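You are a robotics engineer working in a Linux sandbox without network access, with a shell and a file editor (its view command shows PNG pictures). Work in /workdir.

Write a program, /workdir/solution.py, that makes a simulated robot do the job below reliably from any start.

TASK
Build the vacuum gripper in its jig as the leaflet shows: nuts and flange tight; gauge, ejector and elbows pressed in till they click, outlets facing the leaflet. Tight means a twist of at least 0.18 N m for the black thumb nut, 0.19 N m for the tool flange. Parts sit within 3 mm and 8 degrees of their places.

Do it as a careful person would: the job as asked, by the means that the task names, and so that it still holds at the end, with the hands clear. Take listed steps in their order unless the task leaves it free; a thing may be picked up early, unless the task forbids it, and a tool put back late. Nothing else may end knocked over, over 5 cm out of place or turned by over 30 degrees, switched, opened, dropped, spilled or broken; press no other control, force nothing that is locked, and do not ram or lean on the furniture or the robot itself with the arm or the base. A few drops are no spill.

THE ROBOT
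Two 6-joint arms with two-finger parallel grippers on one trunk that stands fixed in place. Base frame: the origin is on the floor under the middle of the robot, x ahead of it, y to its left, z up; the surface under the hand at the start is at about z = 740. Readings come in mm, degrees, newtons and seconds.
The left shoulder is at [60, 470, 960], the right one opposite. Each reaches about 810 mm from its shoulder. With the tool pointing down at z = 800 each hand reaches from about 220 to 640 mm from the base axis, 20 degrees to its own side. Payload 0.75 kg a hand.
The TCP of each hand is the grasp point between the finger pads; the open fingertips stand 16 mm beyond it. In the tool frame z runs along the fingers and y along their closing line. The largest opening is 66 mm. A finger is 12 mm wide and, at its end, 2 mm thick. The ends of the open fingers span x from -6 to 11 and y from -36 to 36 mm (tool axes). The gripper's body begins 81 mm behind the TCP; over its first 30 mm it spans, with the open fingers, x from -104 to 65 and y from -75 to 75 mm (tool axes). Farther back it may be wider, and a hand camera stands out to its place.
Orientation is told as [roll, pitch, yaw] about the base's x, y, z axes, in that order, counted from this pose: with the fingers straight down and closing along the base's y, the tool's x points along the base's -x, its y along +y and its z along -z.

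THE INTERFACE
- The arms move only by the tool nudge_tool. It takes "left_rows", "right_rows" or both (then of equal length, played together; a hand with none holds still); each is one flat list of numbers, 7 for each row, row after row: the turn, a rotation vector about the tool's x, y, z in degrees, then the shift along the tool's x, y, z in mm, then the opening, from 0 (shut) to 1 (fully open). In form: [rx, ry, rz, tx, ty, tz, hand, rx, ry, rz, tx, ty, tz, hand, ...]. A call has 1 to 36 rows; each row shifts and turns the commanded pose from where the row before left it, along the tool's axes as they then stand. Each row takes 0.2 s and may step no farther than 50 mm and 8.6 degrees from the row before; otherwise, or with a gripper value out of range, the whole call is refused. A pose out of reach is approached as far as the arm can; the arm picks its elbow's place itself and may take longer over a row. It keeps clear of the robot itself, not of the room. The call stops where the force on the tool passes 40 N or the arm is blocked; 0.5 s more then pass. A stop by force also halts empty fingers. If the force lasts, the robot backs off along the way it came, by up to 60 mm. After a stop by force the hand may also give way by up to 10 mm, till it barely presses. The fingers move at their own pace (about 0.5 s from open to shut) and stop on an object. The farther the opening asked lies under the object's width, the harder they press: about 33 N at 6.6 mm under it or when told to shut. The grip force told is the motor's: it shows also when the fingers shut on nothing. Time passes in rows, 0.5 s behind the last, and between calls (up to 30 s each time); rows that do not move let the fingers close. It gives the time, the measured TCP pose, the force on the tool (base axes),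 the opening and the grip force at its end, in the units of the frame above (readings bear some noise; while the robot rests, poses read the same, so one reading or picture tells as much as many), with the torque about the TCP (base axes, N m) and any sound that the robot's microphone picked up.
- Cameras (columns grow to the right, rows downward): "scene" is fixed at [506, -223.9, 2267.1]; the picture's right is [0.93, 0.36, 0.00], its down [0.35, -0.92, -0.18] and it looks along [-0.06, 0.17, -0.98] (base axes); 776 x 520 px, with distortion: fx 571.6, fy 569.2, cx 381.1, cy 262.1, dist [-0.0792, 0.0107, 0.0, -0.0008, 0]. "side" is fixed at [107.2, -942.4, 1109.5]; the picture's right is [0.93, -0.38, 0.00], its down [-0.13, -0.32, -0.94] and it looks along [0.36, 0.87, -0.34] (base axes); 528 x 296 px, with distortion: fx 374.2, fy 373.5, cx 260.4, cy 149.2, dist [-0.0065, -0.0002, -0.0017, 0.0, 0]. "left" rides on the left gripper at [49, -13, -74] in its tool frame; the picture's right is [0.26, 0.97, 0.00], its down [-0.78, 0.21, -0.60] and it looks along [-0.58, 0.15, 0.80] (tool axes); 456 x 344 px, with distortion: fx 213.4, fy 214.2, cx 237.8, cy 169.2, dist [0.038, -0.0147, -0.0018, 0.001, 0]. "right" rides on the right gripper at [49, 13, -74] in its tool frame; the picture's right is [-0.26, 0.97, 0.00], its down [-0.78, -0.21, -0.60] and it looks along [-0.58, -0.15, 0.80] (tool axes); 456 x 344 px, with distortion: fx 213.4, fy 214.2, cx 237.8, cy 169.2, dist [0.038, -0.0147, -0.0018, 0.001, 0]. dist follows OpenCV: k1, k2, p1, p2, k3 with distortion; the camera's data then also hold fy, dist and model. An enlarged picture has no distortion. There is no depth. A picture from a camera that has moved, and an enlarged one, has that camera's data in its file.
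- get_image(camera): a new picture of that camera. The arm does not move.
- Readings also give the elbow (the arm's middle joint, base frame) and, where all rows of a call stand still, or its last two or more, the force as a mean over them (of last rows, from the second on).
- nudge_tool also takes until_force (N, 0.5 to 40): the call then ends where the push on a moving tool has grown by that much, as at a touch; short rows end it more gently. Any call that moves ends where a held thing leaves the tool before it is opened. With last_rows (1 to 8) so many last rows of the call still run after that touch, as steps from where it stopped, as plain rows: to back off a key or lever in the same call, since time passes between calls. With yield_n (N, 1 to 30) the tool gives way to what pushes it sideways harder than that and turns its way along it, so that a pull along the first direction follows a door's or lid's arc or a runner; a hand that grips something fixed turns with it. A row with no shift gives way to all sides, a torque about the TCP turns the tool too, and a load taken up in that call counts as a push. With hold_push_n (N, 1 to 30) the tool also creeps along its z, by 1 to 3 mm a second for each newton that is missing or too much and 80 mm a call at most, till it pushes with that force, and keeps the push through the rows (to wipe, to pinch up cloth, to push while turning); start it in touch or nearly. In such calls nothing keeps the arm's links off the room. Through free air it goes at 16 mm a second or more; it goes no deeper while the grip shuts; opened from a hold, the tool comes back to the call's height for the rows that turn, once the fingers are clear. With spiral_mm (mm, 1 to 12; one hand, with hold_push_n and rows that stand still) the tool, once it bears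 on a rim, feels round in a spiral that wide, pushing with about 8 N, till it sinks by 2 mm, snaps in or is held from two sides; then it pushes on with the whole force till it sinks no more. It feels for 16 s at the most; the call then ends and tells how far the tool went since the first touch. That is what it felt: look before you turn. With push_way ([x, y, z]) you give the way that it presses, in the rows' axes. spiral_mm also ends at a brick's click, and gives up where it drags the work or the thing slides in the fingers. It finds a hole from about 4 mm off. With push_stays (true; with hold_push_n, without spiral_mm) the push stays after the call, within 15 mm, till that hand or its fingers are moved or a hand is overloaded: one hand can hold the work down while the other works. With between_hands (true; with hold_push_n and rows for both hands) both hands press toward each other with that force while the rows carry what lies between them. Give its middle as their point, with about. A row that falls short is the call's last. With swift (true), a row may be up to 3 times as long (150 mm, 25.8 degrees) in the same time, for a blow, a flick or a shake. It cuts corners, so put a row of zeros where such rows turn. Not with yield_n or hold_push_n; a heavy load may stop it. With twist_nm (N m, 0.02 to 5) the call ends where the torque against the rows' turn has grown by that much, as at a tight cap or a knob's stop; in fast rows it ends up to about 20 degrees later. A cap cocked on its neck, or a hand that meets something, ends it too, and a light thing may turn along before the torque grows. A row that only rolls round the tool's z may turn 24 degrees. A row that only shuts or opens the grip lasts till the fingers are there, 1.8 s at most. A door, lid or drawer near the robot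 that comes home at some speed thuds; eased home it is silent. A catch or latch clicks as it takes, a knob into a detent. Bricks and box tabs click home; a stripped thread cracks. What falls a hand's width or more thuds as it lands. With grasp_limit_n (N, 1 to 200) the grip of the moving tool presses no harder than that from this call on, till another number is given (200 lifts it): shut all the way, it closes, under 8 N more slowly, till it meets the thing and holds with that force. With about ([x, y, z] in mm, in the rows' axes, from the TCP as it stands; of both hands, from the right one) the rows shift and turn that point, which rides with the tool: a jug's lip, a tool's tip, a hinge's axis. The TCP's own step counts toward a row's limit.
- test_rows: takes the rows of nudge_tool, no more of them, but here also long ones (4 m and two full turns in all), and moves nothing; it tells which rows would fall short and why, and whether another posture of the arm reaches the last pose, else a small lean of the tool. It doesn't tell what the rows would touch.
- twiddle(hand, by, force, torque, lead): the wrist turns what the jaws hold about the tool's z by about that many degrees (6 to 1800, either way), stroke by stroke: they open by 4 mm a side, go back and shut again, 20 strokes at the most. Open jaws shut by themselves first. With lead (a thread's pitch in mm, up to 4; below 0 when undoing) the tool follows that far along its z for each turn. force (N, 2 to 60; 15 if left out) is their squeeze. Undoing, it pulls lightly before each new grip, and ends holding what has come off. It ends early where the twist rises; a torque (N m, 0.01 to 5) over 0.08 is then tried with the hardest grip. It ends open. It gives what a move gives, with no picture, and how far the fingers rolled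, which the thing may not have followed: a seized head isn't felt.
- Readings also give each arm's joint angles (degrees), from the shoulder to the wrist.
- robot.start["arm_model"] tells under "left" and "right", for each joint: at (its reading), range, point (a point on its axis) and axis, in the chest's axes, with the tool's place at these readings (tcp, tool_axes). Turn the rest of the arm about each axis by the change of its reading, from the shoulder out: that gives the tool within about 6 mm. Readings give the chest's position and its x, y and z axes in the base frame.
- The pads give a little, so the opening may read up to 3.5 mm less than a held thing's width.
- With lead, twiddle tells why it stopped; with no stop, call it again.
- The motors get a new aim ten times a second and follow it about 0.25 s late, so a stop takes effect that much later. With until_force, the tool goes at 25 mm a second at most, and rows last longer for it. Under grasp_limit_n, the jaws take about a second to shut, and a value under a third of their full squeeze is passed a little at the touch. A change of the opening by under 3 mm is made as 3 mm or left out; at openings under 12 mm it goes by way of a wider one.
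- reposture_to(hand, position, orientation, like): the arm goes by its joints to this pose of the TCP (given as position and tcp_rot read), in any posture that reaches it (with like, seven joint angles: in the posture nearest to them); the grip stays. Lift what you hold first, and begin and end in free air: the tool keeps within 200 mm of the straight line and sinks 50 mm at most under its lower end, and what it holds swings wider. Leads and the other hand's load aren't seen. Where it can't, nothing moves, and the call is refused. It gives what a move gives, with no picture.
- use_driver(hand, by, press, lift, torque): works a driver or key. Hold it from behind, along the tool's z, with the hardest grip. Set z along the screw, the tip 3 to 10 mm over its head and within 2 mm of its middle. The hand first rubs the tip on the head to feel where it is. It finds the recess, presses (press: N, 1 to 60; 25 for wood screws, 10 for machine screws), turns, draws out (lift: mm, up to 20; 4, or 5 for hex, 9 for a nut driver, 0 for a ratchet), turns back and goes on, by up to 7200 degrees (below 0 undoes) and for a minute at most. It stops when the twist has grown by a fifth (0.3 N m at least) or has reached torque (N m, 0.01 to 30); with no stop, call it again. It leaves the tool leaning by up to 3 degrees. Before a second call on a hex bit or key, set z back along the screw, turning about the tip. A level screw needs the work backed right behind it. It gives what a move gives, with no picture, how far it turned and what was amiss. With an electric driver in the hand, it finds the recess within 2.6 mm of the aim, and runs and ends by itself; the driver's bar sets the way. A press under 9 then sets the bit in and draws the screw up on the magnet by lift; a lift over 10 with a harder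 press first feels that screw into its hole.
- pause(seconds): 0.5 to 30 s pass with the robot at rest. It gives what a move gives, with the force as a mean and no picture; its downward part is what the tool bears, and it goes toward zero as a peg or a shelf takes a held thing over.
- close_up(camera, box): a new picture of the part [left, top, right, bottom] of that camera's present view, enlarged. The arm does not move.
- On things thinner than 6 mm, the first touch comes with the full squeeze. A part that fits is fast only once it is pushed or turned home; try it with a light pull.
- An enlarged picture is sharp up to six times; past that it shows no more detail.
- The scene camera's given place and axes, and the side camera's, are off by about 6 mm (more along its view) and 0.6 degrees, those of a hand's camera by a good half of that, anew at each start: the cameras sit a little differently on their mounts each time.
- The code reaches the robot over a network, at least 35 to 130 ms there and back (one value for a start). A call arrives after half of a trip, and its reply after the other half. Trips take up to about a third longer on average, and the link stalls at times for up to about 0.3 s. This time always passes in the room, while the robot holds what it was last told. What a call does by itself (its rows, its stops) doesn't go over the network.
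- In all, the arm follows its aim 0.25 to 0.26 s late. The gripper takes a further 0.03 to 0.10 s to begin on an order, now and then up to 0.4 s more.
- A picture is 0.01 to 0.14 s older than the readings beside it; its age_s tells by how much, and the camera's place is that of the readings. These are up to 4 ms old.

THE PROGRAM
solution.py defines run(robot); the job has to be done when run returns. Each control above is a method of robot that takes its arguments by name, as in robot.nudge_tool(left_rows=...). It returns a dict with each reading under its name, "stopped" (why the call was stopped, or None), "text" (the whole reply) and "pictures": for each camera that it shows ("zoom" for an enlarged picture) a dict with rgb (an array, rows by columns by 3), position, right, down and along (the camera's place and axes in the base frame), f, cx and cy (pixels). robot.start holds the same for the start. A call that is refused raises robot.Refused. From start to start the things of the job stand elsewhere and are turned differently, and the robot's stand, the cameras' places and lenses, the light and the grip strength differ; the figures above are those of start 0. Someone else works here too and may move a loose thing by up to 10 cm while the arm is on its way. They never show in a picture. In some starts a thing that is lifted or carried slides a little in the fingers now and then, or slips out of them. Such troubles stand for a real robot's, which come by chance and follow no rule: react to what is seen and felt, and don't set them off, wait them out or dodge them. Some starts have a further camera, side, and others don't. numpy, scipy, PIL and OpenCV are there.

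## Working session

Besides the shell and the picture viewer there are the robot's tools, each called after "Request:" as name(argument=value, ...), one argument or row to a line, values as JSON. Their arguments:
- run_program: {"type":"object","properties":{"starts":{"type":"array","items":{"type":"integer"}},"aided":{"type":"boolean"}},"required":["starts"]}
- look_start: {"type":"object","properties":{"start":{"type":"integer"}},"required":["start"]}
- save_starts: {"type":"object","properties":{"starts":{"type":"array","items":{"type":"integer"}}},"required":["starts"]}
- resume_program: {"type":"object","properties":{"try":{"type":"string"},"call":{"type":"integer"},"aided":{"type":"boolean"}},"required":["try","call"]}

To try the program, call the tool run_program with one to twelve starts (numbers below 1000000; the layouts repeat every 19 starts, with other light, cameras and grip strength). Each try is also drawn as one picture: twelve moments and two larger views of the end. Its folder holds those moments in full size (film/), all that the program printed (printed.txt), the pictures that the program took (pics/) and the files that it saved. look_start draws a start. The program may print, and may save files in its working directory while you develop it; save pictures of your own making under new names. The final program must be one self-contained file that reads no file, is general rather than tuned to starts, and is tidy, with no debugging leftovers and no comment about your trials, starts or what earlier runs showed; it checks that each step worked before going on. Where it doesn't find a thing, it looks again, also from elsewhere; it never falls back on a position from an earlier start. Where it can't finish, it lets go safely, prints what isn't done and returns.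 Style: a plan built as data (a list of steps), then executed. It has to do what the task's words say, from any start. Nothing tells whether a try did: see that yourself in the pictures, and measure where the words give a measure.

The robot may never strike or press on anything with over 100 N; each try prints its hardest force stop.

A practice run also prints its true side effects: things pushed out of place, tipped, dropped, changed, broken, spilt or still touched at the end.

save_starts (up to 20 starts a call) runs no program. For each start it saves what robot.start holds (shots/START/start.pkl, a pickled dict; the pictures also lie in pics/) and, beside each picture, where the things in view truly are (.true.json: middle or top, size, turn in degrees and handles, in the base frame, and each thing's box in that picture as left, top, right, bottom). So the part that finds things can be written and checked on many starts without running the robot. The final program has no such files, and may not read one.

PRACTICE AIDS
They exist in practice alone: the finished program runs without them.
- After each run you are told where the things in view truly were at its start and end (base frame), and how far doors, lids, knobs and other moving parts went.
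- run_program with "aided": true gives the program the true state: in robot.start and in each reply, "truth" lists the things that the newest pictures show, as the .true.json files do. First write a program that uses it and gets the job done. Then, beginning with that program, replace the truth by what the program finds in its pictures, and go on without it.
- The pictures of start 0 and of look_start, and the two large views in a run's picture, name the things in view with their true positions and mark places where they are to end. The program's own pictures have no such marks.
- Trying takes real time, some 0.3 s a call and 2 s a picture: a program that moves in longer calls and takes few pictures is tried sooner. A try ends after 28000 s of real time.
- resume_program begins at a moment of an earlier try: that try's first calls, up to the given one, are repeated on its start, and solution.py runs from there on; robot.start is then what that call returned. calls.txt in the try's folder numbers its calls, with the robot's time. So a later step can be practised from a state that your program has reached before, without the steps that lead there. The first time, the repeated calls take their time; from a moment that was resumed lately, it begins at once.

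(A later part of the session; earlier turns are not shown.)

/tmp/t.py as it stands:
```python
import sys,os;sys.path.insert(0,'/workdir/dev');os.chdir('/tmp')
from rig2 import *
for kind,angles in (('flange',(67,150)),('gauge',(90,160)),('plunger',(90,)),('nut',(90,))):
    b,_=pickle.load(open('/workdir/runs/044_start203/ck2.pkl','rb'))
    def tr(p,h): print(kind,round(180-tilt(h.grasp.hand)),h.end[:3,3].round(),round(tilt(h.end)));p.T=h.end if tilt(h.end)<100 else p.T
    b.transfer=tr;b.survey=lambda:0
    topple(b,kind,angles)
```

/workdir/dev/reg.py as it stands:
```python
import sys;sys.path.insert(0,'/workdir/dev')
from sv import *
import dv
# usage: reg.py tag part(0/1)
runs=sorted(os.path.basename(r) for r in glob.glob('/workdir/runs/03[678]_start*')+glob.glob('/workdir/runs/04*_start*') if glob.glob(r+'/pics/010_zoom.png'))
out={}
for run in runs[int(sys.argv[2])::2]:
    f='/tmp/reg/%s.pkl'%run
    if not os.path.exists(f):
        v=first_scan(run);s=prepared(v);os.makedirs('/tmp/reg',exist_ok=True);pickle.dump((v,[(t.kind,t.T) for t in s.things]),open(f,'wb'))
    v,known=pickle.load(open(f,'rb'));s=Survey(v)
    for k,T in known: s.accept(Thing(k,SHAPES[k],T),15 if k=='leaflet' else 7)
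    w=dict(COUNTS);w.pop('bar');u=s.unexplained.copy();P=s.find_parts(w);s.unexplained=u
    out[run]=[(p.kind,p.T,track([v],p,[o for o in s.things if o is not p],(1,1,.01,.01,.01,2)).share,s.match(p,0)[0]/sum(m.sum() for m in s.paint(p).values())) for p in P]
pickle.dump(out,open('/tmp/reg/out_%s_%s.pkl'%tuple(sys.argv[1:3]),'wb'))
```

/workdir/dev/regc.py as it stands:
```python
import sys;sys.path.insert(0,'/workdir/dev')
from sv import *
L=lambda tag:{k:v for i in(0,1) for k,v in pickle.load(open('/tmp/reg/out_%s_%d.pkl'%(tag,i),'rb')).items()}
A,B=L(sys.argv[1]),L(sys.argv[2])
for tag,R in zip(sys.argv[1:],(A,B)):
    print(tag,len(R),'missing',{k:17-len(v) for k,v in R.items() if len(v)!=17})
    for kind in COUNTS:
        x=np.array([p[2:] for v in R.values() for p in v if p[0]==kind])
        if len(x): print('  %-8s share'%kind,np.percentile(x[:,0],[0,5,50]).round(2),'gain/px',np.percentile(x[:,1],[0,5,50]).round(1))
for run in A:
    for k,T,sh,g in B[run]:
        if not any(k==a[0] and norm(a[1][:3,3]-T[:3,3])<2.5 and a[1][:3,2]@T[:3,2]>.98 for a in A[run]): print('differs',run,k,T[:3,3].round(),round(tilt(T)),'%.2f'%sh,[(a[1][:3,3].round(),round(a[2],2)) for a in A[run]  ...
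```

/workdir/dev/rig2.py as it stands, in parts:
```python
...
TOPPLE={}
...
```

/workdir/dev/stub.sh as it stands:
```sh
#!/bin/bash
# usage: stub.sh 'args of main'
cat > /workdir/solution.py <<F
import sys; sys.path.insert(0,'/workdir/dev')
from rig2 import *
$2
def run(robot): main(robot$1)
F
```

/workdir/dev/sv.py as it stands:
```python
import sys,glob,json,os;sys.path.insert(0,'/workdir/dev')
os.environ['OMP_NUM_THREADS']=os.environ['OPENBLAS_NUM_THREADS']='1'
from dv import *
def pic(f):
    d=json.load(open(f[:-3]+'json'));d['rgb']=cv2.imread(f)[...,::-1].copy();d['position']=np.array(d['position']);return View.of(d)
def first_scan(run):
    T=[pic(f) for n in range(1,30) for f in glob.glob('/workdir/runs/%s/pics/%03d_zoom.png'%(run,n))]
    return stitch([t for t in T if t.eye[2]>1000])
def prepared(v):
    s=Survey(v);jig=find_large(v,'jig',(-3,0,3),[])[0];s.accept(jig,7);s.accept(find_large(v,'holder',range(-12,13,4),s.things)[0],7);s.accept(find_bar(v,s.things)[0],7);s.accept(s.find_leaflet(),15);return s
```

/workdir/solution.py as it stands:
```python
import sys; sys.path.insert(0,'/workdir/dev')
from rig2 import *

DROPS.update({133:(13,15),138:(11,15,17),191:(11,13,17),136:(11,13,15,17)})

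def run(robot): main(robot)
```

```bash
cd /workdir; sed -i 's/(67,150)/(67,140)/' /tmp/t.py; python3 /tmp/t.py | head -2; while pgrep -f dev/reg.py >/dev/null; do sleep 5; done; python3 dev/regc.py n1 n2 2>&1 | cut -c1-200
```

```text
flange 45 [ 268. -199.    7.] 67
flange 90 [ 272. -296.   56.] 140
n1 36 missing {'037_start138': 1}
  plunger  share [0.79 0.85 0.93] gain/px [12.9 13.8 15.7]
  spring   share [0.83 0.86 0.93] gain/px [11.6 12.8 15.3]
  nut      share [0.83 0.86 0.94] gain/px [ 2.1  4.9 10. ]
  flange   share [0.51 0.62 0.78] gain/px [ 0.8  6.8 13.8]
  gauge    share [0.58 0.64 1.  ] gain/px [11.4 12.3 16.5]
  ejector  share [0.73 0.83 0.91] gain/px [ 7.4  9.1 14.8]
  elbow    share [0.48 0.6  0.74] gain/px [ 8.1 10.4 15.1]
n2 60 missing {'040_start138': 1, '044_start138': 1, '037_start138': 1}
  plunger  share [0.7  0.82 0.93] gain/px [12.9 13.3 15.6]
  spring   share [0.83 0.86 0.94] gain/px [11.6 13.1 15.4]
  nut      share [0.82 0.86 0.95] gain/px [ 2.1  4.7 10.2]
  flange   share [0.51 0.7  0.77] gain/px [ 0.8  3.8 12.9]
  gauge    share [0.57 0.63 1.  ] gain/px [11.4 11.8 16.5]
  ejector  share [0.68 0.72 0.9 ] gain/px [ 7.4  9.7 14.8]
  elbow    share [0.48 0.57 0.73] gain/px [ 8.1 10.6 15. ]
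```

```bash
cd /workdir; SHORT=1 timeout 300 python3 dev/dry.py 0 | cut -c1-400
bash dev/stub.sh '' "TOPPLE.update({228:[('flange',(67,)),('plunger',(90,))],229:[('flange',(67,140))],231:[('gauge',(90,160)),('spring',(90,))],235:[('flange',(67,140)),('nut',(90,))]})"; cat solution.py; cp -r src /tmp/src_c12b
```

```text
0 TROUBLE place the nut at -45 mm the nut was handed on too often [ 0.1R12][ 0.1R12][ 0.1R12][ 0.1R12][ 10.4R51>582,-412][ 1.2R34][ 9.6R39>582,-412][ 1.2R34][ 9.6R39>582,-412][ 1.2R34] <module>
0 TROUBLE place the nut at +45 mm the nut was handed on too often [ 9.6R39>546,-308][ 1.2R34][ 10.8R51>582,-412][ 1.2R34][ 9.7R39>546,-308][ 1.2R34][ 9.7R39>546,-308][ 1.2R34][ 9.7R39>546,-308][ 1.2R34] <module>
0 TROUBLE place the nut at -135 mm the nut was handed on too often [ 9.7R39>546,-308][ 1.2R34][ 2.8R37][ 2.8R37][ 2.8R37][ 2.8R37][ 2.8R37][ 2.8R37][ 2.8R37][ 2.8R37] <module>
0 TROUBLE place the nut at +135 mm the nut was handed on too often [ 3.4R37][ 9.5R39>262,-142][ 1.5L34][ 8.8L39>518,367][ 1.2L34][ 8.8L39>518,367][ 1.2L34][ 8.8L39>518,367][ 1.2L34][ 8.8L39>518,367] <module>
0 TROUBLE tighten the flange at +0 mm the flange is not home L0/305 <module>
0 hops 56 calls 2416 cpu 99 m: ba[0.6L22] fl[0.1L12] ga[2.1R45] ej[5.5R12>601,-303][1.8R34] el[2.0L34] el[6.8R34>419,-126P][0.1R0] s:
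import sys; sys.path.insert(0,'/workdir/dev')
from rig2 import *
TOPPLE.update({228:[('flange',(67,)),('plunger',(90,))],229:[('flange',(67,140))],231:[('gauge',(90,160)),('spring',(90,))],235:[('flange',(67,140)),('nut',(90,))]})
def run(robot): main(robot)
```

Request:
run_program(
  starts=[228,229,231,235,233,234,236,237,239,241,243,244],
)

```text
start 228: the program ran to its end; ended at 186 s after 104 calls; force stops 0; side effects: none; picture: runs/046_start228/film.png
truly, at the start (base frame, mm): suction plunger middle [691.0, 283.0, 788.0], turned -151.0 degrees; blue spring middle [530.0, 293.0, 756.0], turned -170.0 degrees; suction plunger middle [437.0, 322.0, 788.0], turned 93.0 degrees; blue spring middle [430.0, 544.0, 756.0], turned 105.0 degrees; suction plunger middle [317.0, 191.0, 788.0], turned 164.0 degrees; blue spring middle [313.0, 358.0, 756.0], turned 104.0 degrees; suction plunger middle [258.0, 477.0, 788.0], turned -143.0 degrees; blue spring middle [539.0, 496.0, 756.0], turned -169.0 degrees; vacuum bar middle [542.0, 51.0, 750.0], turned -87.0 degrees; black thumb nut middle [603.0, -385.0, 747.0], turned -18.0 degrees; black thumb nut middle [546.0, -385.0, 747.0], turned -170.0 degrees; black thumb nut middle [238.0, -98.0, 747.0], turned -14.0 degrees; black thumb nut middle [329.0, -146.0, 747.0], turned 163.0 degrees; tool flange middle [323.0, 95.0, 766.0], turned 61.0 degrees; vacuum gauge middle [261.0, -397.0, 763.0], turned 18.0 degrees; vacuum ejector middle [485.0, -184.0, 750.0], turned -41.0 degrees
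truly, at the end (base frame, mm): suction plunger middle [691.0, 283.0, 788.0], turned -151.0 degrees; blue spring middle [530.0, 293.0, 756.0], turned -170.0 degrees; suction plunger middle [437.0, 322.0, 788.0], turned 93.0 degrees; blue spring middle [430.0, 544.0, 756.0], turned 105.0 degrees; suction plunger middle [317.0, 191.0, 788.0], turned 164.0 degrees; blue spring middle [313.0, 358.0, 756.0], turned 104.0 degrees; suction plunger middle [258.0, 477.0, 788.0], turned -143.0 degrees; blue spring middle [539.0, 496.0, 756.0], turned -169.0 degrees; vacuum bar middle [542.0, 51.0, 750.0], turned -87.0 degrees; black thumb nut middle [603.0, -385.0, 747.0], turned -18.0 degrees; black thumb nut middle [546.0, -385.0, 747.0], turned -170.0 degrees; black thumb nut middle [238.0, -98.0, 747.0], turned -14.0 degrees; black thumb nut middle [329.0, -146.0, 747.0], turned 163.0 degrees; tool flange middle [281.0, 95.0, 758.0], turned -3.0 degrees; vacuum gauge middle [261.0, -397.0, 763.0], turned 18.0 degrees; vacuum ejector middle [485.0, -184.0, 750.0], turned -41.0 degrees
EXC

start 229: the program ran to its end; ended at 2966 s after 1925 calls; force stops 0; side effects: none; picture: runs/046_start229/film.png
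truly, at the start (base frame, mm): suction plunger middle [309.0, -67.0, 788.0], turned 126.0 degrees; blue spring middle [290.0, 303.0, 756.0], turned -87.0 degrees; suction plunger middle [317.0, 450.0, 788.0], turned -147.0 degrees; blue spring middle [596.0, -137.0, 756.0], turned 36.0 degrees; suction plunger middle [558.0, 338.0, 788.0], turned -78.0 degrees; blue spring middle [291.0, 371.0, 756.0], turned -128.0 degrees; suction plunger middle [339.0, 108.0, 788.0], turned 83.0 degrees; blue spring middle [471.0, 44.0, 756.0], turned -178.0 degrees; vacuum bar middle [526.0, 7.0, 750.0], turned -89.0 degrees; black thumb nut middle [284.0, -260.0, 747.0], turned -87.0 degrees; black thumb nut middle [541.0, -236.0, 747.0], turned -98.0 degrees; black thumb nut middle [489.0, -565.0, 747.0], turned 73.0 degrees; black thumb nut middle [252.0, -350.0, 747.0], turned -85.0 degrees; tool flange middle [248.0, -158.0, 766.0], turned 74.0 degrees; vacuum gauge middle [338.0, -587.0, 763.0], turned 130.0 degrees; vacuum ejector middle [334.0, -326.0, 750.0], turned -54.0 degrees
truly, at the end (base frame, mm): suction plunger middle [420.0, -95.0, 796.0], turned 89.0 degrees; blue spring middle [420.0, -5.0, 792.0], turned 54.0 degrees; suction plunger middle [421.0, -186.0, 796.0], turned -1.0 degrees; blue spring middle [420.0, -96.0, 792.0], turned -22.0 degrees; suction plunger middle [420.0, 86.0, 796.0], turned -91.0 degrees; blue spring middle [420.0, 85.0, 792.0], turned 81.0 degrees; suction plunger middle [420.0, -5.0, 796.0], turned 179.0 degrees; blue spring middle [421.0, -186.0, 792.0], turned 158.0 degrees; vacuum bar middle [420.0, -50.0, 818.0], turned -90.0 degrees; black thumb nut middle [420.0, -95.0, 835.0], turned -104.0 degrees; black thumb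 nut middle [421.0, -186.0, 835.0], turned -130.0 degrees; black thumb nut middle [420.0, -5.0, 835.0], turned -9.0 degrees; black thumb nut middle [420.0, 86.0, 835.0], turned 29.0 degrees; tool flange middle [420.0, -50.0, 842.0], turned -32.0 degrees; vacuum gauge middle [420.0, 41.0, 839.0], turned -53.0 degrees; vacuum ejector middle [432.0, -140.0, 836.0], turned -89.0 degrees
place the flange at +0 mm: the flange is not where it was
The vacuum gripper is built.

start 231: the program ran to its end; ended at 3067 s after 2073 calls; force stops 0; side effects: none; picture: runs/046_start231/film.png
truly, at the start (base frame, mm): suction plunger middle [562.0, 332.0, 788.0], turned 174.0 degrees; blue spring middle [383.0, 433.0, 756.0], turned 44.0 degrees; suction plunger middle [285.0, 565.0, 788.0], turned 13.0 degrees; blue spring middle [417.0, 577.0, 756.0], turned -33.0 degrees; suction plunger middle [528.0, 496.0, 788.0], turned 158.0 degrees; blue spring middle [335.0, 292.0, 756.0], turned 54.0 degrees; suction plunger middle [296.0, 458.0, 788.0], turned 65.0 degrees; blue spring middle [320.0, 381.0, 756.0], turned 45.0 degrees; vacuum bar middle [574.0, 96.0, 750.0], turned -82.0 degrees; black thumb nut middle [534.0, -424.0, 747.0], turned -126.0 degrees; black thumb nut middle [313.0, 185.0, 747.0], turned 84.0 degrees; black thumb nut middle [245.0, -321.0, 747.0], turned 151.0 degrees; black thumb nut middle [425.0, -439.0, 747.0], turned 61.0 degrees; tool flange middle [279.0, -162.0, 766.0], turned 110.0 degrees; vacuum gauge middle [288.0, -234.0, 763.0], turned 91.0 degrees; vacuum ejector middle [283.0, -40.0, 750.0], turned 107.0 degrees
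truly, at the end (base frame, mm): suction plunger middle [420.0, 55.0, 796.0], turned -1.0 degrees; blue spring middle [420.0, 145.0, 792.0], turned 157.0 degrees; suction plunger middle [419.0, -36.0, 796.0], turned 89.0 degrees; blue spring middle [419.0, 54.0, 792.0], turned 105.0 degrees; suction plunger middle [420.0, 145.0, 796.0], turned 89.0 degrees; blue spring middle [419.0, -36.0, 792.0], turned 17.0 degrees; suction plunger middle [420.0, 236.0, 796.0], turned -1.0 degrees; blue spring middle [420.0, 235.0, 792.0], turned 150.0 degrees; vacuum bar middle [420.0, 100.0, 818.0], turned -90.0 degrees; black thumb nut middle [420.0, 145.0, 835.0], turned 159.0 degrees; black thumb nut middle [420.0, 55.0, 835.0], turned 21.0 degrees; black thumb nut middle [420.0, 236.0, 835.0], turned 28.0 degrees; black thumb nut middle [419.0, -36.0, 835.0], turned -3.0 degrees; tool flange middle [420.0, 100.0, 842.0], turned -44.0 degrees; vacuum gauge middle [421.0, 190.0, 839.0], turned -83.0 degrees; vacuum ejector middle [431.0, 9.0, 836.0], turned -91.0 degrees
The vacuum gripper is built.

start 235: the program ran to its end; ended at 3224 s after 2030 calls; force stops 0; side effects: none; picture: runs/046_start235/film.png
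truly, at the start (base frame, mm): suction plunger middle [550.0, 300.0, 788.0], turned 47.0 degrees; blue spring middle [536.0, 568.0, 756.0], turned -165.0 degrees; suction plunger middle [461.0, 492.0, 788.0], turned 77.0 degrees; blue spring middle [265.0, 203.0, 756.0], turned -1.0 degrees; suction plunger middle [311.0, 404.0, 788.0], turned -102.0 degrees; blue spring middle [399.0, 320.0, 756.0], turned 12.0 degrees; suction plunger middle [460.0, 412.0, 788.0], turned 79.0 degrees; blue spring middle [641.0, 405.0, 756.0], turned 176.0 degrees; vacuum bar middle [578.0, 46.0, 750.0], turned -92.0 degrees; black thumb nut middle [326.0, 91.0, 747.0], turned -21.0 degrees; black thumb nut middle [246.0, -53.0, 747.0], turned 55.0 degrees; black thumb nut middle [316.0, -421.0, 747.0], turned 53.0 degrees; black thumb nut middle [658.0, -232.0, 747.0], turned 92.0 degrees; tool flange middle [411.0, -436.0, 766.0], turned -84.0 degrees; vacuum gauge middle [252.0, -321.0, 763.0], turned 42.0 degrees; vacuum ejector middle [634.0, -344.0, 750.0], turned -139.0 degrees
truly, at the end (base frame, mm): suction plunger middle [421.0, 186.0, 796.0], turned 179.0 degrees; blue spring middle [419.0, 5.0, 792.0], turned -97.0 degrees; suction plunger middle [420.0, 95.0, 796.0], turned 89.0 degrees; blue spring middle [419.0, -86.0, 792.0], turned 83.0 degrees; suction plunger middle [419.0, -86.0, 796.0], turned -1.0 degrees; blue spring middle [420.0, 95.0, 792.0], turned 101.0 degrees; suction plunger middle [420.0, 5.0, 796.0], turned 89.0 degrees; blue spring middle [421.0, 185.0, 792.0], turned 165.0 degrees; vacuum bar middle [420.0, 50.0, 818.0], turned -90.0 degrees; black thumb nut middle [420.0, 5.0, 835.0], turned -127.0 degrees; black thumb nut middle [420.0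, 95.0, 835.0], turned -129.0 degrees; black thumb nut middle [419.0, -86.0, 835.0], turned -102.0 degrees; black thumb nut middle [421.0, 186.0, 835.0], turned -14.0 degrees; tool flange middle [420.0, 50.0, 842.0], turned 91.0 degrees; vacuum gauge middle [421.0, 140.0, 839.0], turned -50.0 degrees; vacuum ejector middle [431.0, -41.0, 836.0], turned -91.0 degrees
place the elbow at -177 mm: the elbow is not where it was
The vacuum gripper is built.

start 233: the program ran to its end; ended at 1854 s after 1225 calls; force stops 0; side effects: none; picture: runs/046_start233/film.png
truly, at the start (base frame, mm): suction plunger middle [283.0, 239.0, 788.0], turned -52.0 degrees; blue spring middle [289.0, 323.0, 756.0], turned 28.0 degrees; suction plunger middle [383.0, 595.0, 788.0], turned 169.0 degrees; blue spring middle [359.0, 417.0, 756.0], turned 149.0 degrees; suction plunger middle [260.0, 464.0, 788.0], turned -9.0 degrees; blue spring middle [363.0, 473.0, 756.0], turned -12.0 degrees; suction plunger middle [548.0, 345.0, 788.0], turned -101.0 degrees; blue spring middle [243.0, 625.0, 756.0], turned -121.0 degrees; vacuum bar middle [440.0, 157.0, 750.0], turned 93.0 degrees; black thumb nut middle [209.0, -87.0, 747.0], turned -36.0 degrees; black thumb nut middle [539.0, -217.0, 747.0], turned -16.0 degrees; black thumb nut middle [272.0, -176.0, 747.0], turned 167.0 degrees; black thumb nut middle [203.0, -254.0, 747.0], turned -51.0 degrees; tool flange middle [225.0, 137.0, 766.0], turned 38.0 degrees; vacuum gauge middle [315.0, -77.0, 763.0], turned -79.0 degrees; vacuum ejector middle [232.0, 18.0, 750.0], turned 23.0 degrees
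truly, at the end (base frame, mm): suction plunger middle [370.0, 195.0, 797.0], turned -91.0 degrees; blue spring middle [369.0, 14.0, 792.0], turned 140.0 degrees; suction plunger middle [369.0, 14.0, 796.0], turned 88.0 degrees; blue spring middle [369.0, 196.0, 792.0], turned 116.0 degrees; suction plunger middle [370.0, 286.0, 796.0], turned 180.0 degrees; blue spring middle [369.0, 104.0, 792.0], turned -59.0 degrees; suction plunger middle [370.0, 105.0, 796.0], turned 179.0 degrees; blue spring middle [370.0, 286.0, 792.0], turned 40.0 degrees; vacuum bar middle [370.0, 150.0, 818.0], turned -90.0 degrees; black thumb nut middle [370.0, 195.0, 835.0], turned 109.0 degrees; black thumb nut middle [370.0, 105.0, 835.0], turned -94.0 degrees; black thumb nut middle [369.0, 14.0, 835.0], turned 16.0 degrees; black thumb nut middle [203.0, -254.0, 747.0], turned -51.0 degrees; tool flange middle [225.0, 137.0, 766.0], turned 38.0 degrees; vacuum gauge middle [315.0, -77.0, 763.0], turned -79.0 degrees; vacuum ejector middle [624.0, -306.0, 750.0], turned 161.0 degrees
place the nut at +135 mm: no nut was found
place the nut at +135 mm: no nut was found
place the nut at +135 mm: no nut was found
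place the nut at +135 mm: no nut was found
place the nut at +135 mm: no nut was found
place the nut at +135 mm: no nut was found
place the nut at +135 mm: no nut was found
place the nut at +135 mm: no nut was found
Not done: place the nut at +135 mm; tighten the nut at +135 mm; place the flange at +0 mm; tighten the flange at +0 mm; place the gauge at +90 mm; press the gauge at +90 mm; place the ejector at -90 mm; press the ejector at -90 mm; place the elbow at +177 mm; press the elbow at +177 mm; place the elbow at -177 mm; press the elbow at -177 mm

start 234: the program ran to its end; ended at 3416 s after 2190 calls; force stops 1, the hardest at 40 N; side effects: none; picture: runs/046_start234/film.png
truly, at the start (base frame, mm): suction plunger middle [516.0, 259.0, 788.0], turned -84.0 degrees; blue spring middle [699.0, 416.0, 756.0], turned -132.0 degrees; suction plunger middle [367.0, 87.0, 788.0], turned 24.0 degrees; blue spring middle [580.0, 370.0, 756.0], turned 107.0 degrees; suction plunger middle [395.0, -5.0, 788.0], turned -37.0 degrees; blue spring middle [406.0, 266.0, 756.0], turned 84.0 degrees; suction plunger middle [479.0, 402.0, 788.0], turned 49.0 degrees; blue spring middle [496.0, 332.0, 756.0], turned 102.0 degrees; vacuum bar middle [586.0, 55.0, 750.0], turned -90.0 degrees; black thumb nut middle [288.0, -310.0, 747.0], turned 111.0 degrees; black thumb nut middle [693.0, -379.0, 747.0], turned -130.0 degrees; black thumb nut middle [379.0, -387.0, 747.0], turned -90.0 degrees; black thumb nut middle [389.0, -484.0, 747.0], turned 42.0 degrees; tool flange middle [480.0, -503.0, 766.0], turned 159.0 degrees; vacuum gauge middle [719.0, -457.0, 763.0], turned 3.0 degrees; vacuum ejector middle [336.0, -215.0, 750.0], turned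 132.0 degrees
truly, at the end (base frame, mm): suction plunger middle [470.0, 136.0, 796.0], turned -92.0 degrees; blue spring middle [471.0, -136.0, 792.0], turned -131.0 degrees; suction plunger middle [470.0, -135.0, 796.0], turned 0.0 degrees; blue spring middle [470.0, 45.0, 792.0], turned -87.0 degrees; suction plunger middle [471.0, -45.0, 796.0], turned -91.0 degrees; blue spring middle [470.0, -45.0, 792.0], turned 14.0 degrees; suction plunger middle [471.0, 45.0, 796.0], turned -1.0 degrees; blue spring middle [470.0, 135.0, 792.0], turned 5.0 degrees; vacuum bar middle [470.0, 0.0, 818.0], turned -90.0 degrees; black thumb nut middle [471.0, 45.0, 835.0], turned 32.0 degrees; black thumb nut middle [470.0, 136.0, 835.0], turned -42.0 degrees; black thumb nut middle [470.0, -135.0, 835.0], turned -47.0 degrees; black thumb nut middle [471.0, -45.0, 835.0], turned -17.0 degrees; tool flange middle [470.0, 0.0, 842.0], turned -80.0 degrees; vacuum gauge middle [470.0, 91.0, 839.0], turned 35.0 degrees; vacuum ejector middle [482.0, -90.0, 836.0], turned -90.0 degrees
place the spring at -45 mm: the hand met something
place the bar at +0 mm: the hand met something
place the bar at +0 mm: the hand met something
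The vacuum gripper is built.

start 236: the program ran to its end; ended at 2659 s after 1892 calls; force stops 0; side effects: none; picture: runs/046_start236/film.png
truly, at the start (base frame, mm): suction plunger middle [282.0, 585.0, 788.0], turned -165.0 degrees; blue spring middle [586.0, 152.0, 756.0], turned -127.0 degrees; suction plunger middle [627.0, 436.0, 788.0], turned 130.0 degrees; blue spring middle [330.0, 398.0, 756.0], turned -145.0 degrees; suction plunger middle [523.0, 120.0, 788.0], turned 64.0 degrees; blue spring middle [517.0, 452.0, 756.0], turned 130.0 degrees; suction plunger middle [442.0, 386.0, 788.0], turned 148.0 degrees; blue spring middle [599.0, 208.0, 756.0], turned 3.0 degrees; vacuum bar middle [264.0, 77.0, 750.0], turned 89.0 degrees; black thumb nut middle [321.0, -82.0, 747.0], turned -113.0 degrees; black thumb nut middle [577.0, -47.0, 747.0], turned 115.0 degrees; black thumb nut middle [598.0, -184.0, 747.0], turned 156.0 degrees; black thumb nut middle [270.0, -417.0, 747.0], turned -176.0 degrees; tool flange middle [512.0, 207.0, 766.0], turned 83.0 degrees; vacuum gauge middle [335.0, -308.0, 760.0], turned 90.0 degrees; vacuum ejector middle [479.0, -43.0, 753.0], turned 168.0 degrees
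truly, at the end (base frame, mm): suction plunger middle [421.0, 145.0, 796.0], turned 88.0 degrees; blue spring middle [421.0, 235.0, 792.0], turned -8.0 degrees; suction plunger middle [421.0, 236.0, 796.0], turned 178.0 degrees; blue spring middle [420.0, 145.0, 792.0], turned -89.0 degrees; suction plunger middle [419.0, -36.0, 796.0], turned -2.0 degrees; blue spring middle [419.0, 54.0, 792.0], turned 22.0 degrees; suction plunger middle [420.0, 55.0, 796.0], turned 88.0 degrees; blue spring middle [419.0, -35.0, 792.0], turned -28.0 degrees; vacuum bar middle [420.0, 100.0, 818.0], turned -90.0 degrees; black thumb nut middle [420.0, 55.0, 835.0], turned -87.0 degrees; black thumb nut middle [421.0, 145.0, 835.0], turned 64.0 degrees; black thumb nut middle [419.0, -36.0, 835.0], turned 166.0 degrees; black thumb nut middle [421.0, 236.0, 835.0], turned -151.0 degrees; tool flange middle [420.0, 100.0, 842.0], turned 140.0 degrees; vacuum gauge middle [421.0, 190.0, 839.0], turned 156.0 degrees; vacuum ejector middle [431.0, 9.0, 836.0], turned -91.0 degrees
The vacuum gripper is built.

start 237: the program ran to its end; ended at 3203 s after 2094 calls; force stops 0; side effects: none; picture: runs/046_start237/film.png
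truly, at the start (base frame, mm): suction plunger middle [367.0, 126.0, 788.0], turned -69.0 degrees; blue spring middle [587.0, 322.0, 756.0], turned -46.0 degrees; suction plunger middle [422.0, 446.0, 788.0], turned 121.0 degrees; blue spring middle [652.0, 119.0, 756.0], turned 81.0 degrees; suction plunger middle [403.0, 293.0, 788.0], turned -71.0 degrees; blue spring middle [564.0, 257.0, 756.0], turned -109.0 degrees; suction plunger middle [575.0, 385.0, 788.0], turned 117.0 degrees; blue spring middle [523.0, 554.0, 756.0], turned -21.0 degrees; vacuum bar middle [567.0, 25.0, 750.0], turned -95.0 degrees; black thumb nut middle [342.0, -207.0, 747.0], turned 89.0 degrees; black thumb nut middle [353.0, 14.0, 747.0], turned 144.0 degrees; black thumb nut middle [378.0, -260.0, 747.0], turned -10.0 degrees; black thumb nut middle [720.0, -289.0, 747.0], turned -34.0 degrees; tool flange middle [668.0, -111.0, 766.0], turned -138.0 degrees; vacuum gauge middle [379.0, -66.0, 763.0], turned 155.0 degrees; vacuum ejector middle [305.0, -406.0, 750.0], turned -153.0 degrees
truly, at the end (base frame, mm): suction plunger middle [469.0, -86.0, 796.0], turned -92.0 degrees; blue spring middle [469.0, 5.0, 792.0], turned -79.0 degrees; suction plunger middle [470.0, 5.0, 796.0], turned -2.0 degrees; blue spring middle [471.0, 186.0, 792.0], turned 141.0 degrees; suction plunger middle [470.0, 95.0, 796.0], turned 88.0 degrees; blue spring middle [470.0, -86.0, 792.0], turned -72.0 degrees; suction plunger middle [470.0, 186.0, 796.0], turned 88.0 degrees; blue spring middle [471.0, 95.0, 792.0], turned 7.0 degrees; vacuum bar middle [470.0, 50.0, 818.0], turned -90.0 degrees; black thumb nut middle [470.0, 95.0, 835.0], turned -3.0 degrees; black thumb nut middle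 [470.0, 5.0, 835.0], turned 48.0 degrees; black thumb nut middle [469.0, -86.0, 835.0], turned 33.0 degrees; black thumb nut middle [470.0, 186.0, 835.0], turned -52.0 degrees; tool flange middle [470.0, 50.0, 842.0], turned -172.0 degrees; vacuum gauge middle [471.0, 141.0, 839.0], turned -84.0 degrees; vacuum ejector middle [481.0, -40.0, 836.0], turned -90.0 degrees
place the spring at -135 mm: the spring is not where it was
The vacuum gripper is built.

start 239: the program ran to its end; ended at 3371 s after 2190 calls; force stops 0; side effects: none; picture: runs/046_start239/film.png
truly, at the start (base frame, mm): suction plunger middle [658.0, 160.0, 788.0], turned 61.0 degrees; blue spring middle [590.0, 96.0, 756.0], turned 68.0 degrees; suction plunger middle [465.0, 256.0, 788.0], turned 56.0 degrees; blue spring middle [385.0, 5.0, 756.0], turned -139.0 degrees; suction plunger middle [649.0, 291.0, 788.0], turned -86.0 degrees; blue spring middle [673.0, 455.0, 756.0], turned -5.0 degrees; suction plunger middle [510.0, 427.0, 788.0], turned 1.0 degrees; blue spring middle [382.0, 79.0, 756.0], turned -17.0 degrees; vacuum bar middle [646.0, -140.0, 750.0], turned 93.0 degrees; black thumb nut middle [294.0, 6.0, 747.0], turned -78.0 degrees; black thumb nut middle [339.0, -520.0, 747.0], turned 9.0 degrees; black thumb nut middle [367.0, -214.0, 747.0], turned -92.0 degrees; black thumb nut middle [311.0, -135.0, 747.0], turned 61.0 degrees; tool flange middle [547.0, -102.0, 766.0], turned 61.0 degrees; vacuum gauge middle [320.0, -291.0, 760.0], turned -94.0 degrees; vacuum ejector middle [565.0, -521.0, 750.0], turned -4.0 degrees
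truly, at the end (base frame, mm): suction plunger middle [470.0, 136.0, 796.0], turned 89.0 degrees; blue spring middle [471.0, 135.0, 792.0], turned 68.0 degrees; suction plunger middle [470.0, 45.0, 796.0], turned 89.0 degrees; blue spring middle [471.0, -46.0, 792.0], turned -67.0 degrees; suction plunger middle [470.0, -136.0, 796.0], turned -91.0 degrees; blue spring middle [471.0, -136.0, 792.0], turned -19.0 degrees; suction plunger middle [471.0, -45.0, 796.0], turned 89.0 degrees; blue spring middle [471.0, 45.0, 792.0], turned -13.0 degrees; vacuum bar middle [471.0, 1.0, 818.0], turned -90.0 degrees; black thumb nut middle [470.0, 45.0, 835.0], turned 162.0 degrees; black thumb nut middle [470.0, -136.0, 835.0], turned -12.0 degrees; black thumb nut middle [470.0, 136.0, 835.0], turned -3.0 degrees; black thumb nut middle [471.0, -45.0, 835.0], turned -77.0 degrees; tool flange middle [471.0, 1.0, 842.0], turned -36.0 degrees; vacuum gauge middle [470.0, 91.0, 839.0], turned 169.0 degrees; vacuum ejector middle [482.0, -90.0, 836.0], turned -91.0 degrees
The vacuum gripper is built.

start 241: the program ran to its end; ended at 3803 s after 2520 calls; force stops 1, the hardest at 40 N; side effects: none; picture: runs/046_start241/film.png
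truly, at the start (base frame, mm): suction plunger middle [399.0, 33.0, 788.0], turned 58.0 degrees; blue spring middle [338.0, 51.0, 756.0], turned 0.0 degrees; suction plunger middle [417.0, 193.0, 788.0], turned 180.0 degrees; blue spring middle [488.0, 353.0, 756.0], turned -52.0 degrees; suction plunger middle [621.0, 374.0, 788.0], turned 89.0 degrees; blue spring middle [683.0, 349.0, 756.0], turned -40.0 degrees; suction plunger middle [378.0, 452.0, 788.0], turned -97.0 degrees; blue spring middle [510.0, 428.0, 756.0], turned 150.0 degrees; vacuum bar middle [629.0, 96.0, 750.0], turned -92.0 degrees; black thumb nut middle [394.0, -71.0, 747.0], turned -33.0 degrees; black thumb nut middle [484.0, -539.0, 747.0], turned -13.0 degrees; black thumb nut middle [348.0, -184.0, 747.0], turned -110.0 degrees; black thumb nut middle [398.0, -302.0, 747.0], turned -30.0 degrees; tool flange middle [690.0, -401.0, 766.0], turned -137.0 degrees; vacuum gauge middle [420.0, -192.0, 763.0], turned -29.0 degrees; vacuum ejector middle [685.0, -337.0, 750.0], turned 126.0 degrees
truly, at the end (base frame, mm): suction plunger middle [520.0, -45.0, 796.0], turned 89.0 degrees; blue spring middle [520.0, -44.0, 792.0], turned -39.0 degrees; suction plunger middle [521.0, 46.0, 796.0], turned -91.0 degrees; blue spring middle [520.0, 46.0, 792.0], turned -8.0 degrees; suction plunger middle [521.0, -136.0, 796.0], turned 89.0 degrees; blue spring middle [520.0, 135.0, 792.0], turned 34.0 degrees; suction plunger middle [520.0, 136.0, 796.0], turned 89.0 degrees; blue spring middle [520.0, -135.0, 792.0], turned 118.0 degrees; vacuum bar middle [520.0, 0.0, 818.0], turned -90.0 degrees; black thumb nut middle [521.0, 46.0, 835.0], turned -40.0 degrees; black thumb nut middle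 [520.0, -45.0, 835.0], turned -75.0 degrees; black thumb nut middle [520.0, 136.0, 835.0], turned -156.0 degrees; black thumb nut middle [521.0, -136.0, 835.0], turned -157.0 degrees; tool flange middle [520.0, 0.0, 842.0], turned -37.0 degrees; vacuum gauge middle [520.0, 91.0, 839.0], turned 74.0 degrees; vacuum ejector middle [531.0, -91.0, 836.0], turned -90.0 degrees
tighten the nut at +135 mm: the fingers do not hold what they are to turn
The vacuum gripper is built.

start 243: the program ran to its end; ended at 3291 s after 2099 calls; force stops 0; side effects: none; picture: runs/046_start243/film.png
truly, at the start (base frame, mm): suction plunger middle [325.0, 408.0, 788.0], turned -158.0 degrees; blue spring middle [639.0, 340.0, 756.0], turned 172.0 degrees; suction plunger middle [450.0, 628.0, 788.0], turned 84.0 degrees; blue spring middle [566.0, 283.0, 756.0], turned -89.0 degrees; suction plunger middle [315.0, 94.0, 788.0], turned 54.0 degrees; blue spring middle [551.0, 501.0, 756.0], turned -117.0 degrees; suction plunger middle [583.0, 411.0, 788.0], turned 61.0 degrees; blue spring middle [567.0, 333.0, 756.0], turned 33.0 degrees; vacuum bar middle [628.0, 96.0, 750.0], turned -86.0 degrees; black thumb nut middle [650.0, -171.0, 747.0], turned 39.0 degrees; black thumb nut middle [321.0, -402.0, 747.0], turned -144.0 degrees; black thumb nut middle [365.0, -32.0, 747.0], turned 136.0 degrees; black thumb nut middle [360.0, -272.0, 747.0], turned 159.0 degrees; tool flange middle [659.0, -283.0, 766.0], turned 15.0 degrees; vacuum gauge middle [351.0, -99.0, 763.0], turned -138.0 degrees; vacuum ejector middle [308.0, -182.0, 750.0], turned -95.0 degrees
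truly, at the end (base frame, mm): suction plunger middle [471.0, -36.0, 796.0], turned -91.0 degrees; blue spring middle [471.0, -35.0, 792.0], turned -130.0 degrees; suction plunger middle [470.0, 146.0, 796.0], turned -91.0 degrees; blue spring middle [471.0, 237.0, 792.0], turned -87.0 degrees; suction plunger middle [471.0, 55.0, 796.0], turned 89.0 degrees; blue spring middle [470.0, 55.0, 792.0], turned -107.0 degrees; suction plunger middle [471.0, 236.0, 796.0], turned 179.0 degrees; blue spring middle [470.0, 145.0, 792.0], turned 125.0 degrees; vacuum bar middle [470.0, 100.0, 818.0], turned -90.0 degrees; black thumb nut middle [471.0, 236.0, 835.0], turned 24.0 degrees; black thumb nut middle [471.0, -36.0, 835.0], turned 123.0 degrees; black thumb nut middle [471.0, 55.0, 835.0], turned 106.0 degrees; black thumb nut middle [470.0, 146.0, 835.0], turned 170.0 degrees; tool flange middle [470.0, 100.0, 842.0], turned 64.0 degrees; vacuum gauge middle [470.0, 190.0, 839.0], turned 147.0 degrees; vacuum ejector middle [482.0, 9.0, 836.0], turned -89.0 degrees
place the nut at +45 mm: the nut is not held as planned
The vacuum gripper is built.

start 244: the program ran to its end; ended at 2901 s after 1917 calls; force stops 0; side effects: none; picture: runs/046_start244/film.png
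truly, at the start (base frame, mm): suction plunger middle [324.0, 386.0, 788.0], turned -108.0 degrees; blue spring middle [436.0, 321.0, 756.0], turned -126.0 degrees; suction plunger middle [477.0, 481.0, 788.0], turned -168.0 degrees; blue spring middle [260.0, 60.0, 756.0], turned 116.0 degrees; suction plunger middle [265.0, 219.0, 788.0], turned 98.0 degrees; blue spring middle [345.0, 202.0, 756.0], turned -75.0 degrees; suction plunger middle [612.0, 458.0, 788.0], turned -35.0 degrees; blue spring middle [511.0, 216.0, 756.0], turned -5.0 degrees; vacuum bar middle [571.0, 209.0, 750.0], turned 86.0 degrees; black thumb nut middle [532.0, -115.0, 747.0], turned -47.0 degrees; black thumb nut middle [310.0, 119.0, 747.0], turned 123.0 degrees; black thumb nut middle [282.0, -253.0, 747.0], turned 86.0 degrees; black thumb nut middle [314.0, -125.0, 747.0], turned 145.0 degrees; tool flange middle [509.0, -471.0, 766.0], turned 155.0 degrees; vacuum gauge middle [311.0, -387.0, 763.0], turned 155.0 degrees; vacuum ejector middle [243.0, -93.0, 750.0], turned 164.0 degrees
truly, at the end (base frame, mm): suction plunger middle [420.0, 186.0, 796.0], turned -91.0 degrees; blue spring middle [420.0, 96.0, 792.0], turned 40.0 degrees; suction plunger middle [420.0, 5.0, 796.0], turned 179.0 degrees; blue spring middle [419.0, -86.0, 792.0], turned -140.0 degrees; suction plunger middle [420.0, 95.0, 796.0], turned 179.0 degrees; blue spring middle [421.0, 186.0, 792.0], turned 106.0 degrees; suction plunger middle [420.0, -86.0, 796.0], turned -1.0 degrees; blue spring middle [421.0, 5.0, 792.0], turned -8.0 degrees; vacuum bar middle [420.0, 50.0, 818.0], turned -90.0 degrees; black thumb nut middle [420.0, 186.0, 835.0], turned 41.0 degrees; black thumb nut middle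 [420.0, 5.0, 835.0], turned 47.0 degrees; black thumb nut middle [420.0, -86.0, 835.0], turned 38.0 degrees; black thumb nut middle [420.0, 95.0, 835.0], turned -148.0 degrees; tool flange middle [420.0, 50.0, 842.0], turned -82.0 degrees; vacuum gauge middle [420.0, 140.0, 839.0], turned 49.0 degrees; vacuum ejector middle [430.0, -41.0, 836.0], turned -91.0 degrees
place the ejector at -90 mm: the ejector is not where it was
The vacuum gripper is built.
```

```bash
cd /workdir; tail -22 runs/046_start228/out.txt | cut -c1-200; grep -n "survey\|search\|!!!" runs/046_start233/out.txt | head -8 | cut -c1-420; ls runs/046_start233/*scan* | head -12; grep -h "screw" runs/046*/out.txt | cut -c1-150
```

```text
    ~~~~^^^^^^^^^^^^^^^^^^^^^^^^^^^^^^^^^^^^^
  File "/workdir/src/j_run.py", line 21, in work
    if not perform(builder, step):
           ~~~~~~~^^^^^^^^^^^^^^^
  File "/workdir/dev/rig2.py", line 127, in dperform
    def dperform(b,step): CUR[0]=PLAN.index(step);return _rp(b,step)
                                                         ~~~^^^^^^^^
  File "/workdir/dev/rig2.py", line 87, in rperform
    if i in PRE: PRE[i](b)
                 ~~~~~~^^^
  File "/workdir/dev/rig2.py", line 143, in toppling
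    try: topple(b,kind,angles)
         ~~~~~~^^^^^^^^^^^^^^^
  File "/workdir/dev/rig2.py", line 136, in topple
    hops=find_route(Stations(kind,[p.T],b.arms,things),Stations(kind,places,b.arms,things))[0]
                                                       ~~~~~~~~^^^^^^^^^^^^^^^^^^^^^^^^^^^
  File "/workdir/src/f_planner.py", line 97, in __init__
    self.poses = np.array(places)[:, None] @ turn('z', np.arange(FOLDS[kind]) * 360 / FOLDS[kind])
                 ~~~~~~~~~~~~~~~~~~~~~~~~~~^~~~~~~~~~~~~~~~~~~~~~~~~~~~~~~~~~~~~~~~~~~~~~~~~~~~~~~
ValueError: matmul: Input operand 1 has a mismatch in its core dimension 0, with gufunc signature (n?,k),(k,m?)->(n?,m?) (size 4 is different from 1)

END call 104 t 185 real 219
2:  survey c13 jig(361,142) hol(384,-203) bar(430,148) lea(704,13) plu(376,586) plu(539,335) plu(253,457) plu(275,232) gau(305,-84) fla(217,130) nut(527,-226) spr(238,618) spr(352,410) elb(498,-348/90) elb(563,54/90) spr(282,316) spr(357,465) nut(261,-183) eje(222,11/89) nut(199,-93)
204:!!! place the nut at +135 mm: no nut was found ['perform', 'place', 'search'] call 1021
205:  survey c1031 jig(361,142) hol(384,-203) lea(704,13) gau(305,-84) fla(217,130) eje(611,-314/90) elb(498,-348/90) elb(563,54/90)
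206:!!! place the nut at +135 mm: no nut was found ['perform', 'place', 'search'] call 1050
207:  survey c1060 jig(361,142) hol(384,-203) lea(704,13) gau(305,-84) fla(217,130) eje(611,-314/90) elb(498,-348/90) elb(563,54/90)
208:!!! place the nut at +135 mm: no nut was found ['perform', 'place', 'search'] call 1079
209:  survey c1089 jig(361,142) hol(384,-203) lea(704,13) gau(305,-84) fla(217,130) eje(611,-314/90) elb(563,54/90) elb(498,-348/90)
210:!!! place the nut at +135 mm: no nut was found ['perform', 'place', 'search'] call 1108
runs/046_start233/hscan1005.pkl
runs/046_start233/hscan1007.pkl
runs/046_start233/hscan1009.pkl
runs/046_start233/hscan1011.pkl
runs/046_start233/hscan1015.pkl
runs/046_start233/hscan1017.pkl
runs/046_start233/hscan1019.pkl
runs/046_start233/hscan1021.pkl
runs/046_start233/hscan1034.pkl
runs/046_start233/hscan1036.pkl
runs/046_start233/hscan1038.pkl
runs/046_start233/hscan1040.pkl
    screw right 0 305.0 togo -26 free 0.12 0.10 0.12 0.10 0.14 0.11 0.21 0.22 0.22 0.30 0.31 0.34 0.36 0.39 0.43
    screw left 12 155.0 togo -51 free 0.13 0.36 0.40 0.39 0.39 0.37 0.41 0.37 0.34 0.31 0.16 0.36 0.31 0.46 0.47
    screw right 0 305.0 togo -21 free 0.13 0.08 0.17 0.11 0.12 0.18 0.13 0.15 0.20 0.17 0.19 0.23 0.29 0.42 0.52
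    screw left 0 305.0 togo -41 free 0.14 0.14 0.14 0.13 0.17 0.12 0.14 0.17 0.20 0.18 0.22 0.34 0.37 0.44 0.47
    screw right 0 300.0 togo 0 free 0.14 0.15 0.11 0.11 0.12 0.18 0.16 0.14 0.16 0.28 0.33 0.35 0.41 0.41 0.46
    screw left 0 305.0 togo -21 free 0.14 0.13 0.16 0.11 0.11 0.10 0.14 0.13 0.14 0.20 0.21 0.24 0.31 0.39 0.49
    screw left 0 310.0 togo -19 free 0.16 0.20 0.19 0.19 0.19 0.19 0.21 0.23 0.25 0.22 0.24 0.35 0.36 0.46 0.46
    screw right 0 305.0 togo -24 free 0.13 0.14 0.13 0.12 0.14 0.15 0.11 0.16 0.17 0.17 0.25 0.20 0.34 0.41 0.47
    screw left 0 305.0 togo -20 free 0.15 0.12 0.18 0.14 0.21 0.10 0.11 0.13 0.13 0.21 0.21 0.35 0.33 0.41 0.50
    screw left 0 305.0 togo -298 free 0.15 0.11 0.15 0.13 0.15 0.11 0.15 0.18 0.22 0.28 0.29 0.34 0.39 0.43 0.52
    screw left 0 305.0 togo -36 free 0.13 0.14 0.21 0.11 0.17 0.11 0.16 0.18 0.18 0.21 0.32 0.32 0.39 0.37 0.46
    screw left 0 305.0 togo -22 free 0.15 0.13 0.16 0.15 0.11 0.18 0.11 0.16 0.18 0.22 0.28 0.32 0.38 0.43 0.46
    screw left 0 305.0 togo -23 free 0.14 0.15 0.12 0.14 0.16 0.14 0.15 0.13 0.13 0.16 0.30 0.28 0.35 0.40 0.43
    screw right 12 150.0 togo -15 free 0.12 0.10 0.05 0.11 0.12 0.14 0.12 0.15 0.16 0.12 0.20 0.28 0.30 0.39 0.40
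    screw left 12 160.0 togo -53 free 0.14 0.17 0.22 0.18 0.22 0.27 0.31 0.36 0.31 0.25 0.21 0.42 0.36 0.42 0.47
    screw right 0 305.0 togo -22 free 0.13 0.15 0.13 0.11 0.14 0.15 0.15 0.17 0.19 0.22 0.27 0.32 0.32 0.42 0.47
    screw left 0 305.0 togo -29 free 0.14 0.12 0.12 0.12 0.08 0.12 0.15 0.23 0.23 0.29 0.27 0.34 0.36 0.37 0.51
    screw left 22 110.0 togo 3 free 0.16 0.07 0.15 0.15 0.19 0.20 0.25 0.30 0.30 0.31 0.33 0.35 0.39 0.42 0.47
    screw left 12 155.0 togo -48 free 0.12 0.14 0.14 0.09 0.19 0.16 0.21 0.21 0.25 0.28 0.25 0.30 0.29 0.39 0.40
    screw left 0 310.0 togo -28 free 0.12 0.11 0.12 0.15 0.15 0.15 0.15 0.22 0.23 0.24 0.25 0.26 0.30 0.37 0.43
    screw right 0 305.0 togo -26 free 0.14 0.12 0.16 0.17 0.14 0.17 0.17 0.22 0.23 0.30 0.33 0.32 0.31 0.44 0.49
    screw left 0 305.0 togo -34 free 0.11 0.16 0.15 0.14 0.14 0.10 0.14 0.15 0.16 0.24 0.27 0.33 0.36 0.40 0.45
    screw left 0 305.0 togo -301 free 0.14 0.09 0.11 0.14 0.11 0.14 0.10 0.10 0.16 0.23 0.29 0.35 0.38 0.41 0.48
    screw left 0 305.0 togo -36 free 0.15 0.17 0.10 0.13 0.15 0.13 0.21 0.19 0.18 0.23 0.27 0.30 0.37 0.41 0.50
    screw left 0 305.0 togo -29 free 0.15 0.10 0.16 0.14 0.14 0.15 0.21 0.25 0.27 0.31 0.31 0.40 0.39 0.38 0.50
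    screw right 0 300.0 togo -22 free 0.11 0.09 0.09 0.12 0.11 0.13 0.17 0.18 0.21 0.23 0.29 0.32 0.36 0.38 0.47
    screw left 0 305.0 togo -22 free 0.17 0.17 0.24 0.12 0.13 0.11 0.17 0.16 0.21 0.23 0.30 0.34 0.42 0.45 0.51
    screw left 0 305.0 togo -9 free 0.17 0.15 0.12 0.14 0.14 0.17 0.14 0.18 0.19 0.24 0.33 0.37 0.40 0.45 0.49
    screw left 22 110.0 togo -30 free 0.11 0.08 0.09 0.12 0.13 0.17 0.12 0.19 0.21 0.21 0.30 0.32 0.36 0.29 0.49
    screw left 0 305.0 togo -40 free 0.12 0.13 0.12 0.09 0.12 0.13 0.15 0.17 0.16 0.21 0.26 0.28 0.36 0.41 0.41
    screw right 0 305.0 togo -30 free 0.11 0.13 0.11 0.14 0.12 0.16 0.15 0.19 0.24 0.29 0.29 0.22 0.31 0.39 0.43
    screw left 0 305.0 togo -24 free 0.11 0.11 0.11 0.10 0.08 0.13 0.10 0.12 0.15 0.17 0.21 0.34 0.29 0.38 0.43
    screw left 12 140.0 togo -10 free 0.13 0.14 0.14 0.14 0.12 0.07 0.13 0.16 0.22 0.22 0.27 0.29 0.32 0.41 0.40
    screw right 12 140.0 togo -28 free 0.11 0.09 0.08 0.10 0.08 0.12 0.19 0.17 0.22 0.28 0.30 0.33 0.40 0.34 0.46
    screw left 12 130.0 togo -28 free 0.14 0.10 0.12 0.15 0.15 0.16 0.19 0.19 0.20 0.24 0.29 0.34 0.40 0.41 0.46
    screw right 0 305.0 togo -20 free 0.12 0.13 0.08 0.13 0.13 0.14 0.06 0.15 0.13 0.15 0.23 0.21 0.31 0.36 0.44
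    screw left 0 305.0 togo -22 free 0.15 0.16 0.17 0.18 0.15 0.13 0.15 0.19 0.21 0.24 0.30 0.32 0.39 0.44 0.50
    screw right 33 120.0 togo -7 free 0.15 0.13 0.14 0.08 0.14 0.15 0.23 0.26 0.27 0.33 0.37 0.31 0.37 0.44 0.43
    screw right 33 120.0 togo 4 free 0.15 0.17 0.16 0.16 0.24 0.17 0.19 0.27 0.28 0.35 0.36 0.35 0.36 0.42 0.43
    screw left 33 120.0 togo -24 free 0.16 0.43 0.39 0.44 0.36 0.40 0.39 0.38 0.31 0.29 0.12 0.27 0.33 0.47 0.50
    screw right 0 295.0 togo -21 free 0.14 0.13 0.15 0.14 0.16 0.15 0.12 0.16 0.18 0.18 0.21 0.24 0.34 0.38 0.45
    screw left 0 295.0 togo 684 free 0.12 235:0.10 59:0.12 235:0.16 59:0.12 235:0.10 59:0.08 235:0.09 59:0.15 235:0.13 59:0.12
    screw left 0 295.0 togo -77 free 0.14 0.15 0.17 0.19 0.20 0.17 0.14 0.16 0.19 0.20 0.26 0.32 0.27 0.44 0.44
    screw left 33 80.0 togo -15 free 0.15 0.19 0.13 0.16 0.10 0.15 0.17 0.15 0.20 0.24 0.32 0.33 0.37 0.40 0.47
    screw left 12 160.0 togo -39 free 0.11 0.10 0.13 0.18 0.21 0.25 0.29 0.33 0.34 0.33 0.26 0.18 0.32 0.38 0.42
    screw left 0 305.0 togo -24 free 0.13 0.22 0.16 0.13 0.14 0.20 0.16 0.13 0.18 0.18 0.22 0.30 0.34 0.37 0.44
    screw right 22 140.0 togo -31 free 0.13 0.11 0.12 0.16 0.13 0.12 0.13 0.21 0.23 0.24 0.28 0.35 0.36 0.39 0.47
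    screw left 0 305.0 togo -33 free 0.10 0.16 0.10 0.14 0.16 0.17 0.12 0.14 0.20 0.18 0.21 0.24 0.28 0.37 0.43
    screw left 0 305.0 togo 3 free 0.13 0.12 0.15 0.09 0.11 0.12 0.13 0.11 0.20 0.21 0.33 0.37 0.37 0.40 0.42
    screw left 12 155.0 togo -61 free 0.13 0.29 0.31 0.31 0.34 0.36 0.41 0.35 0.39 0.26 0.30 0.27 0.23 0.36 0.46
    screw left 0 305.0 togo -35 free 0.12 0.12 0.15 0.16 0.20 0.25 0.23 0.22 0.31 0.33 0.18 0.35 0.32 0.45 0.52
    screw right 0 305.0 togo -28 free 0.13 0.15 0.16 0.22 0.12 0.19 0.15 0.15 0.18 0.22 0.34 0.30 0.23 0.41 0.40
    screw left 0 305.0 togo -33 free 0.15 0.16 0.16 0.19 0.16 0.17 0.21 0.24 0.33 0.31 0.30 0.34 0.33 0.49 0.52
    screw left 0 305.0 togo 4 free 0.15 0.10 0.12 0.13 0.14 0.16 0.12 0.16 0.18 0.25 0.27 0.36 0.36 0.43 0.42
```

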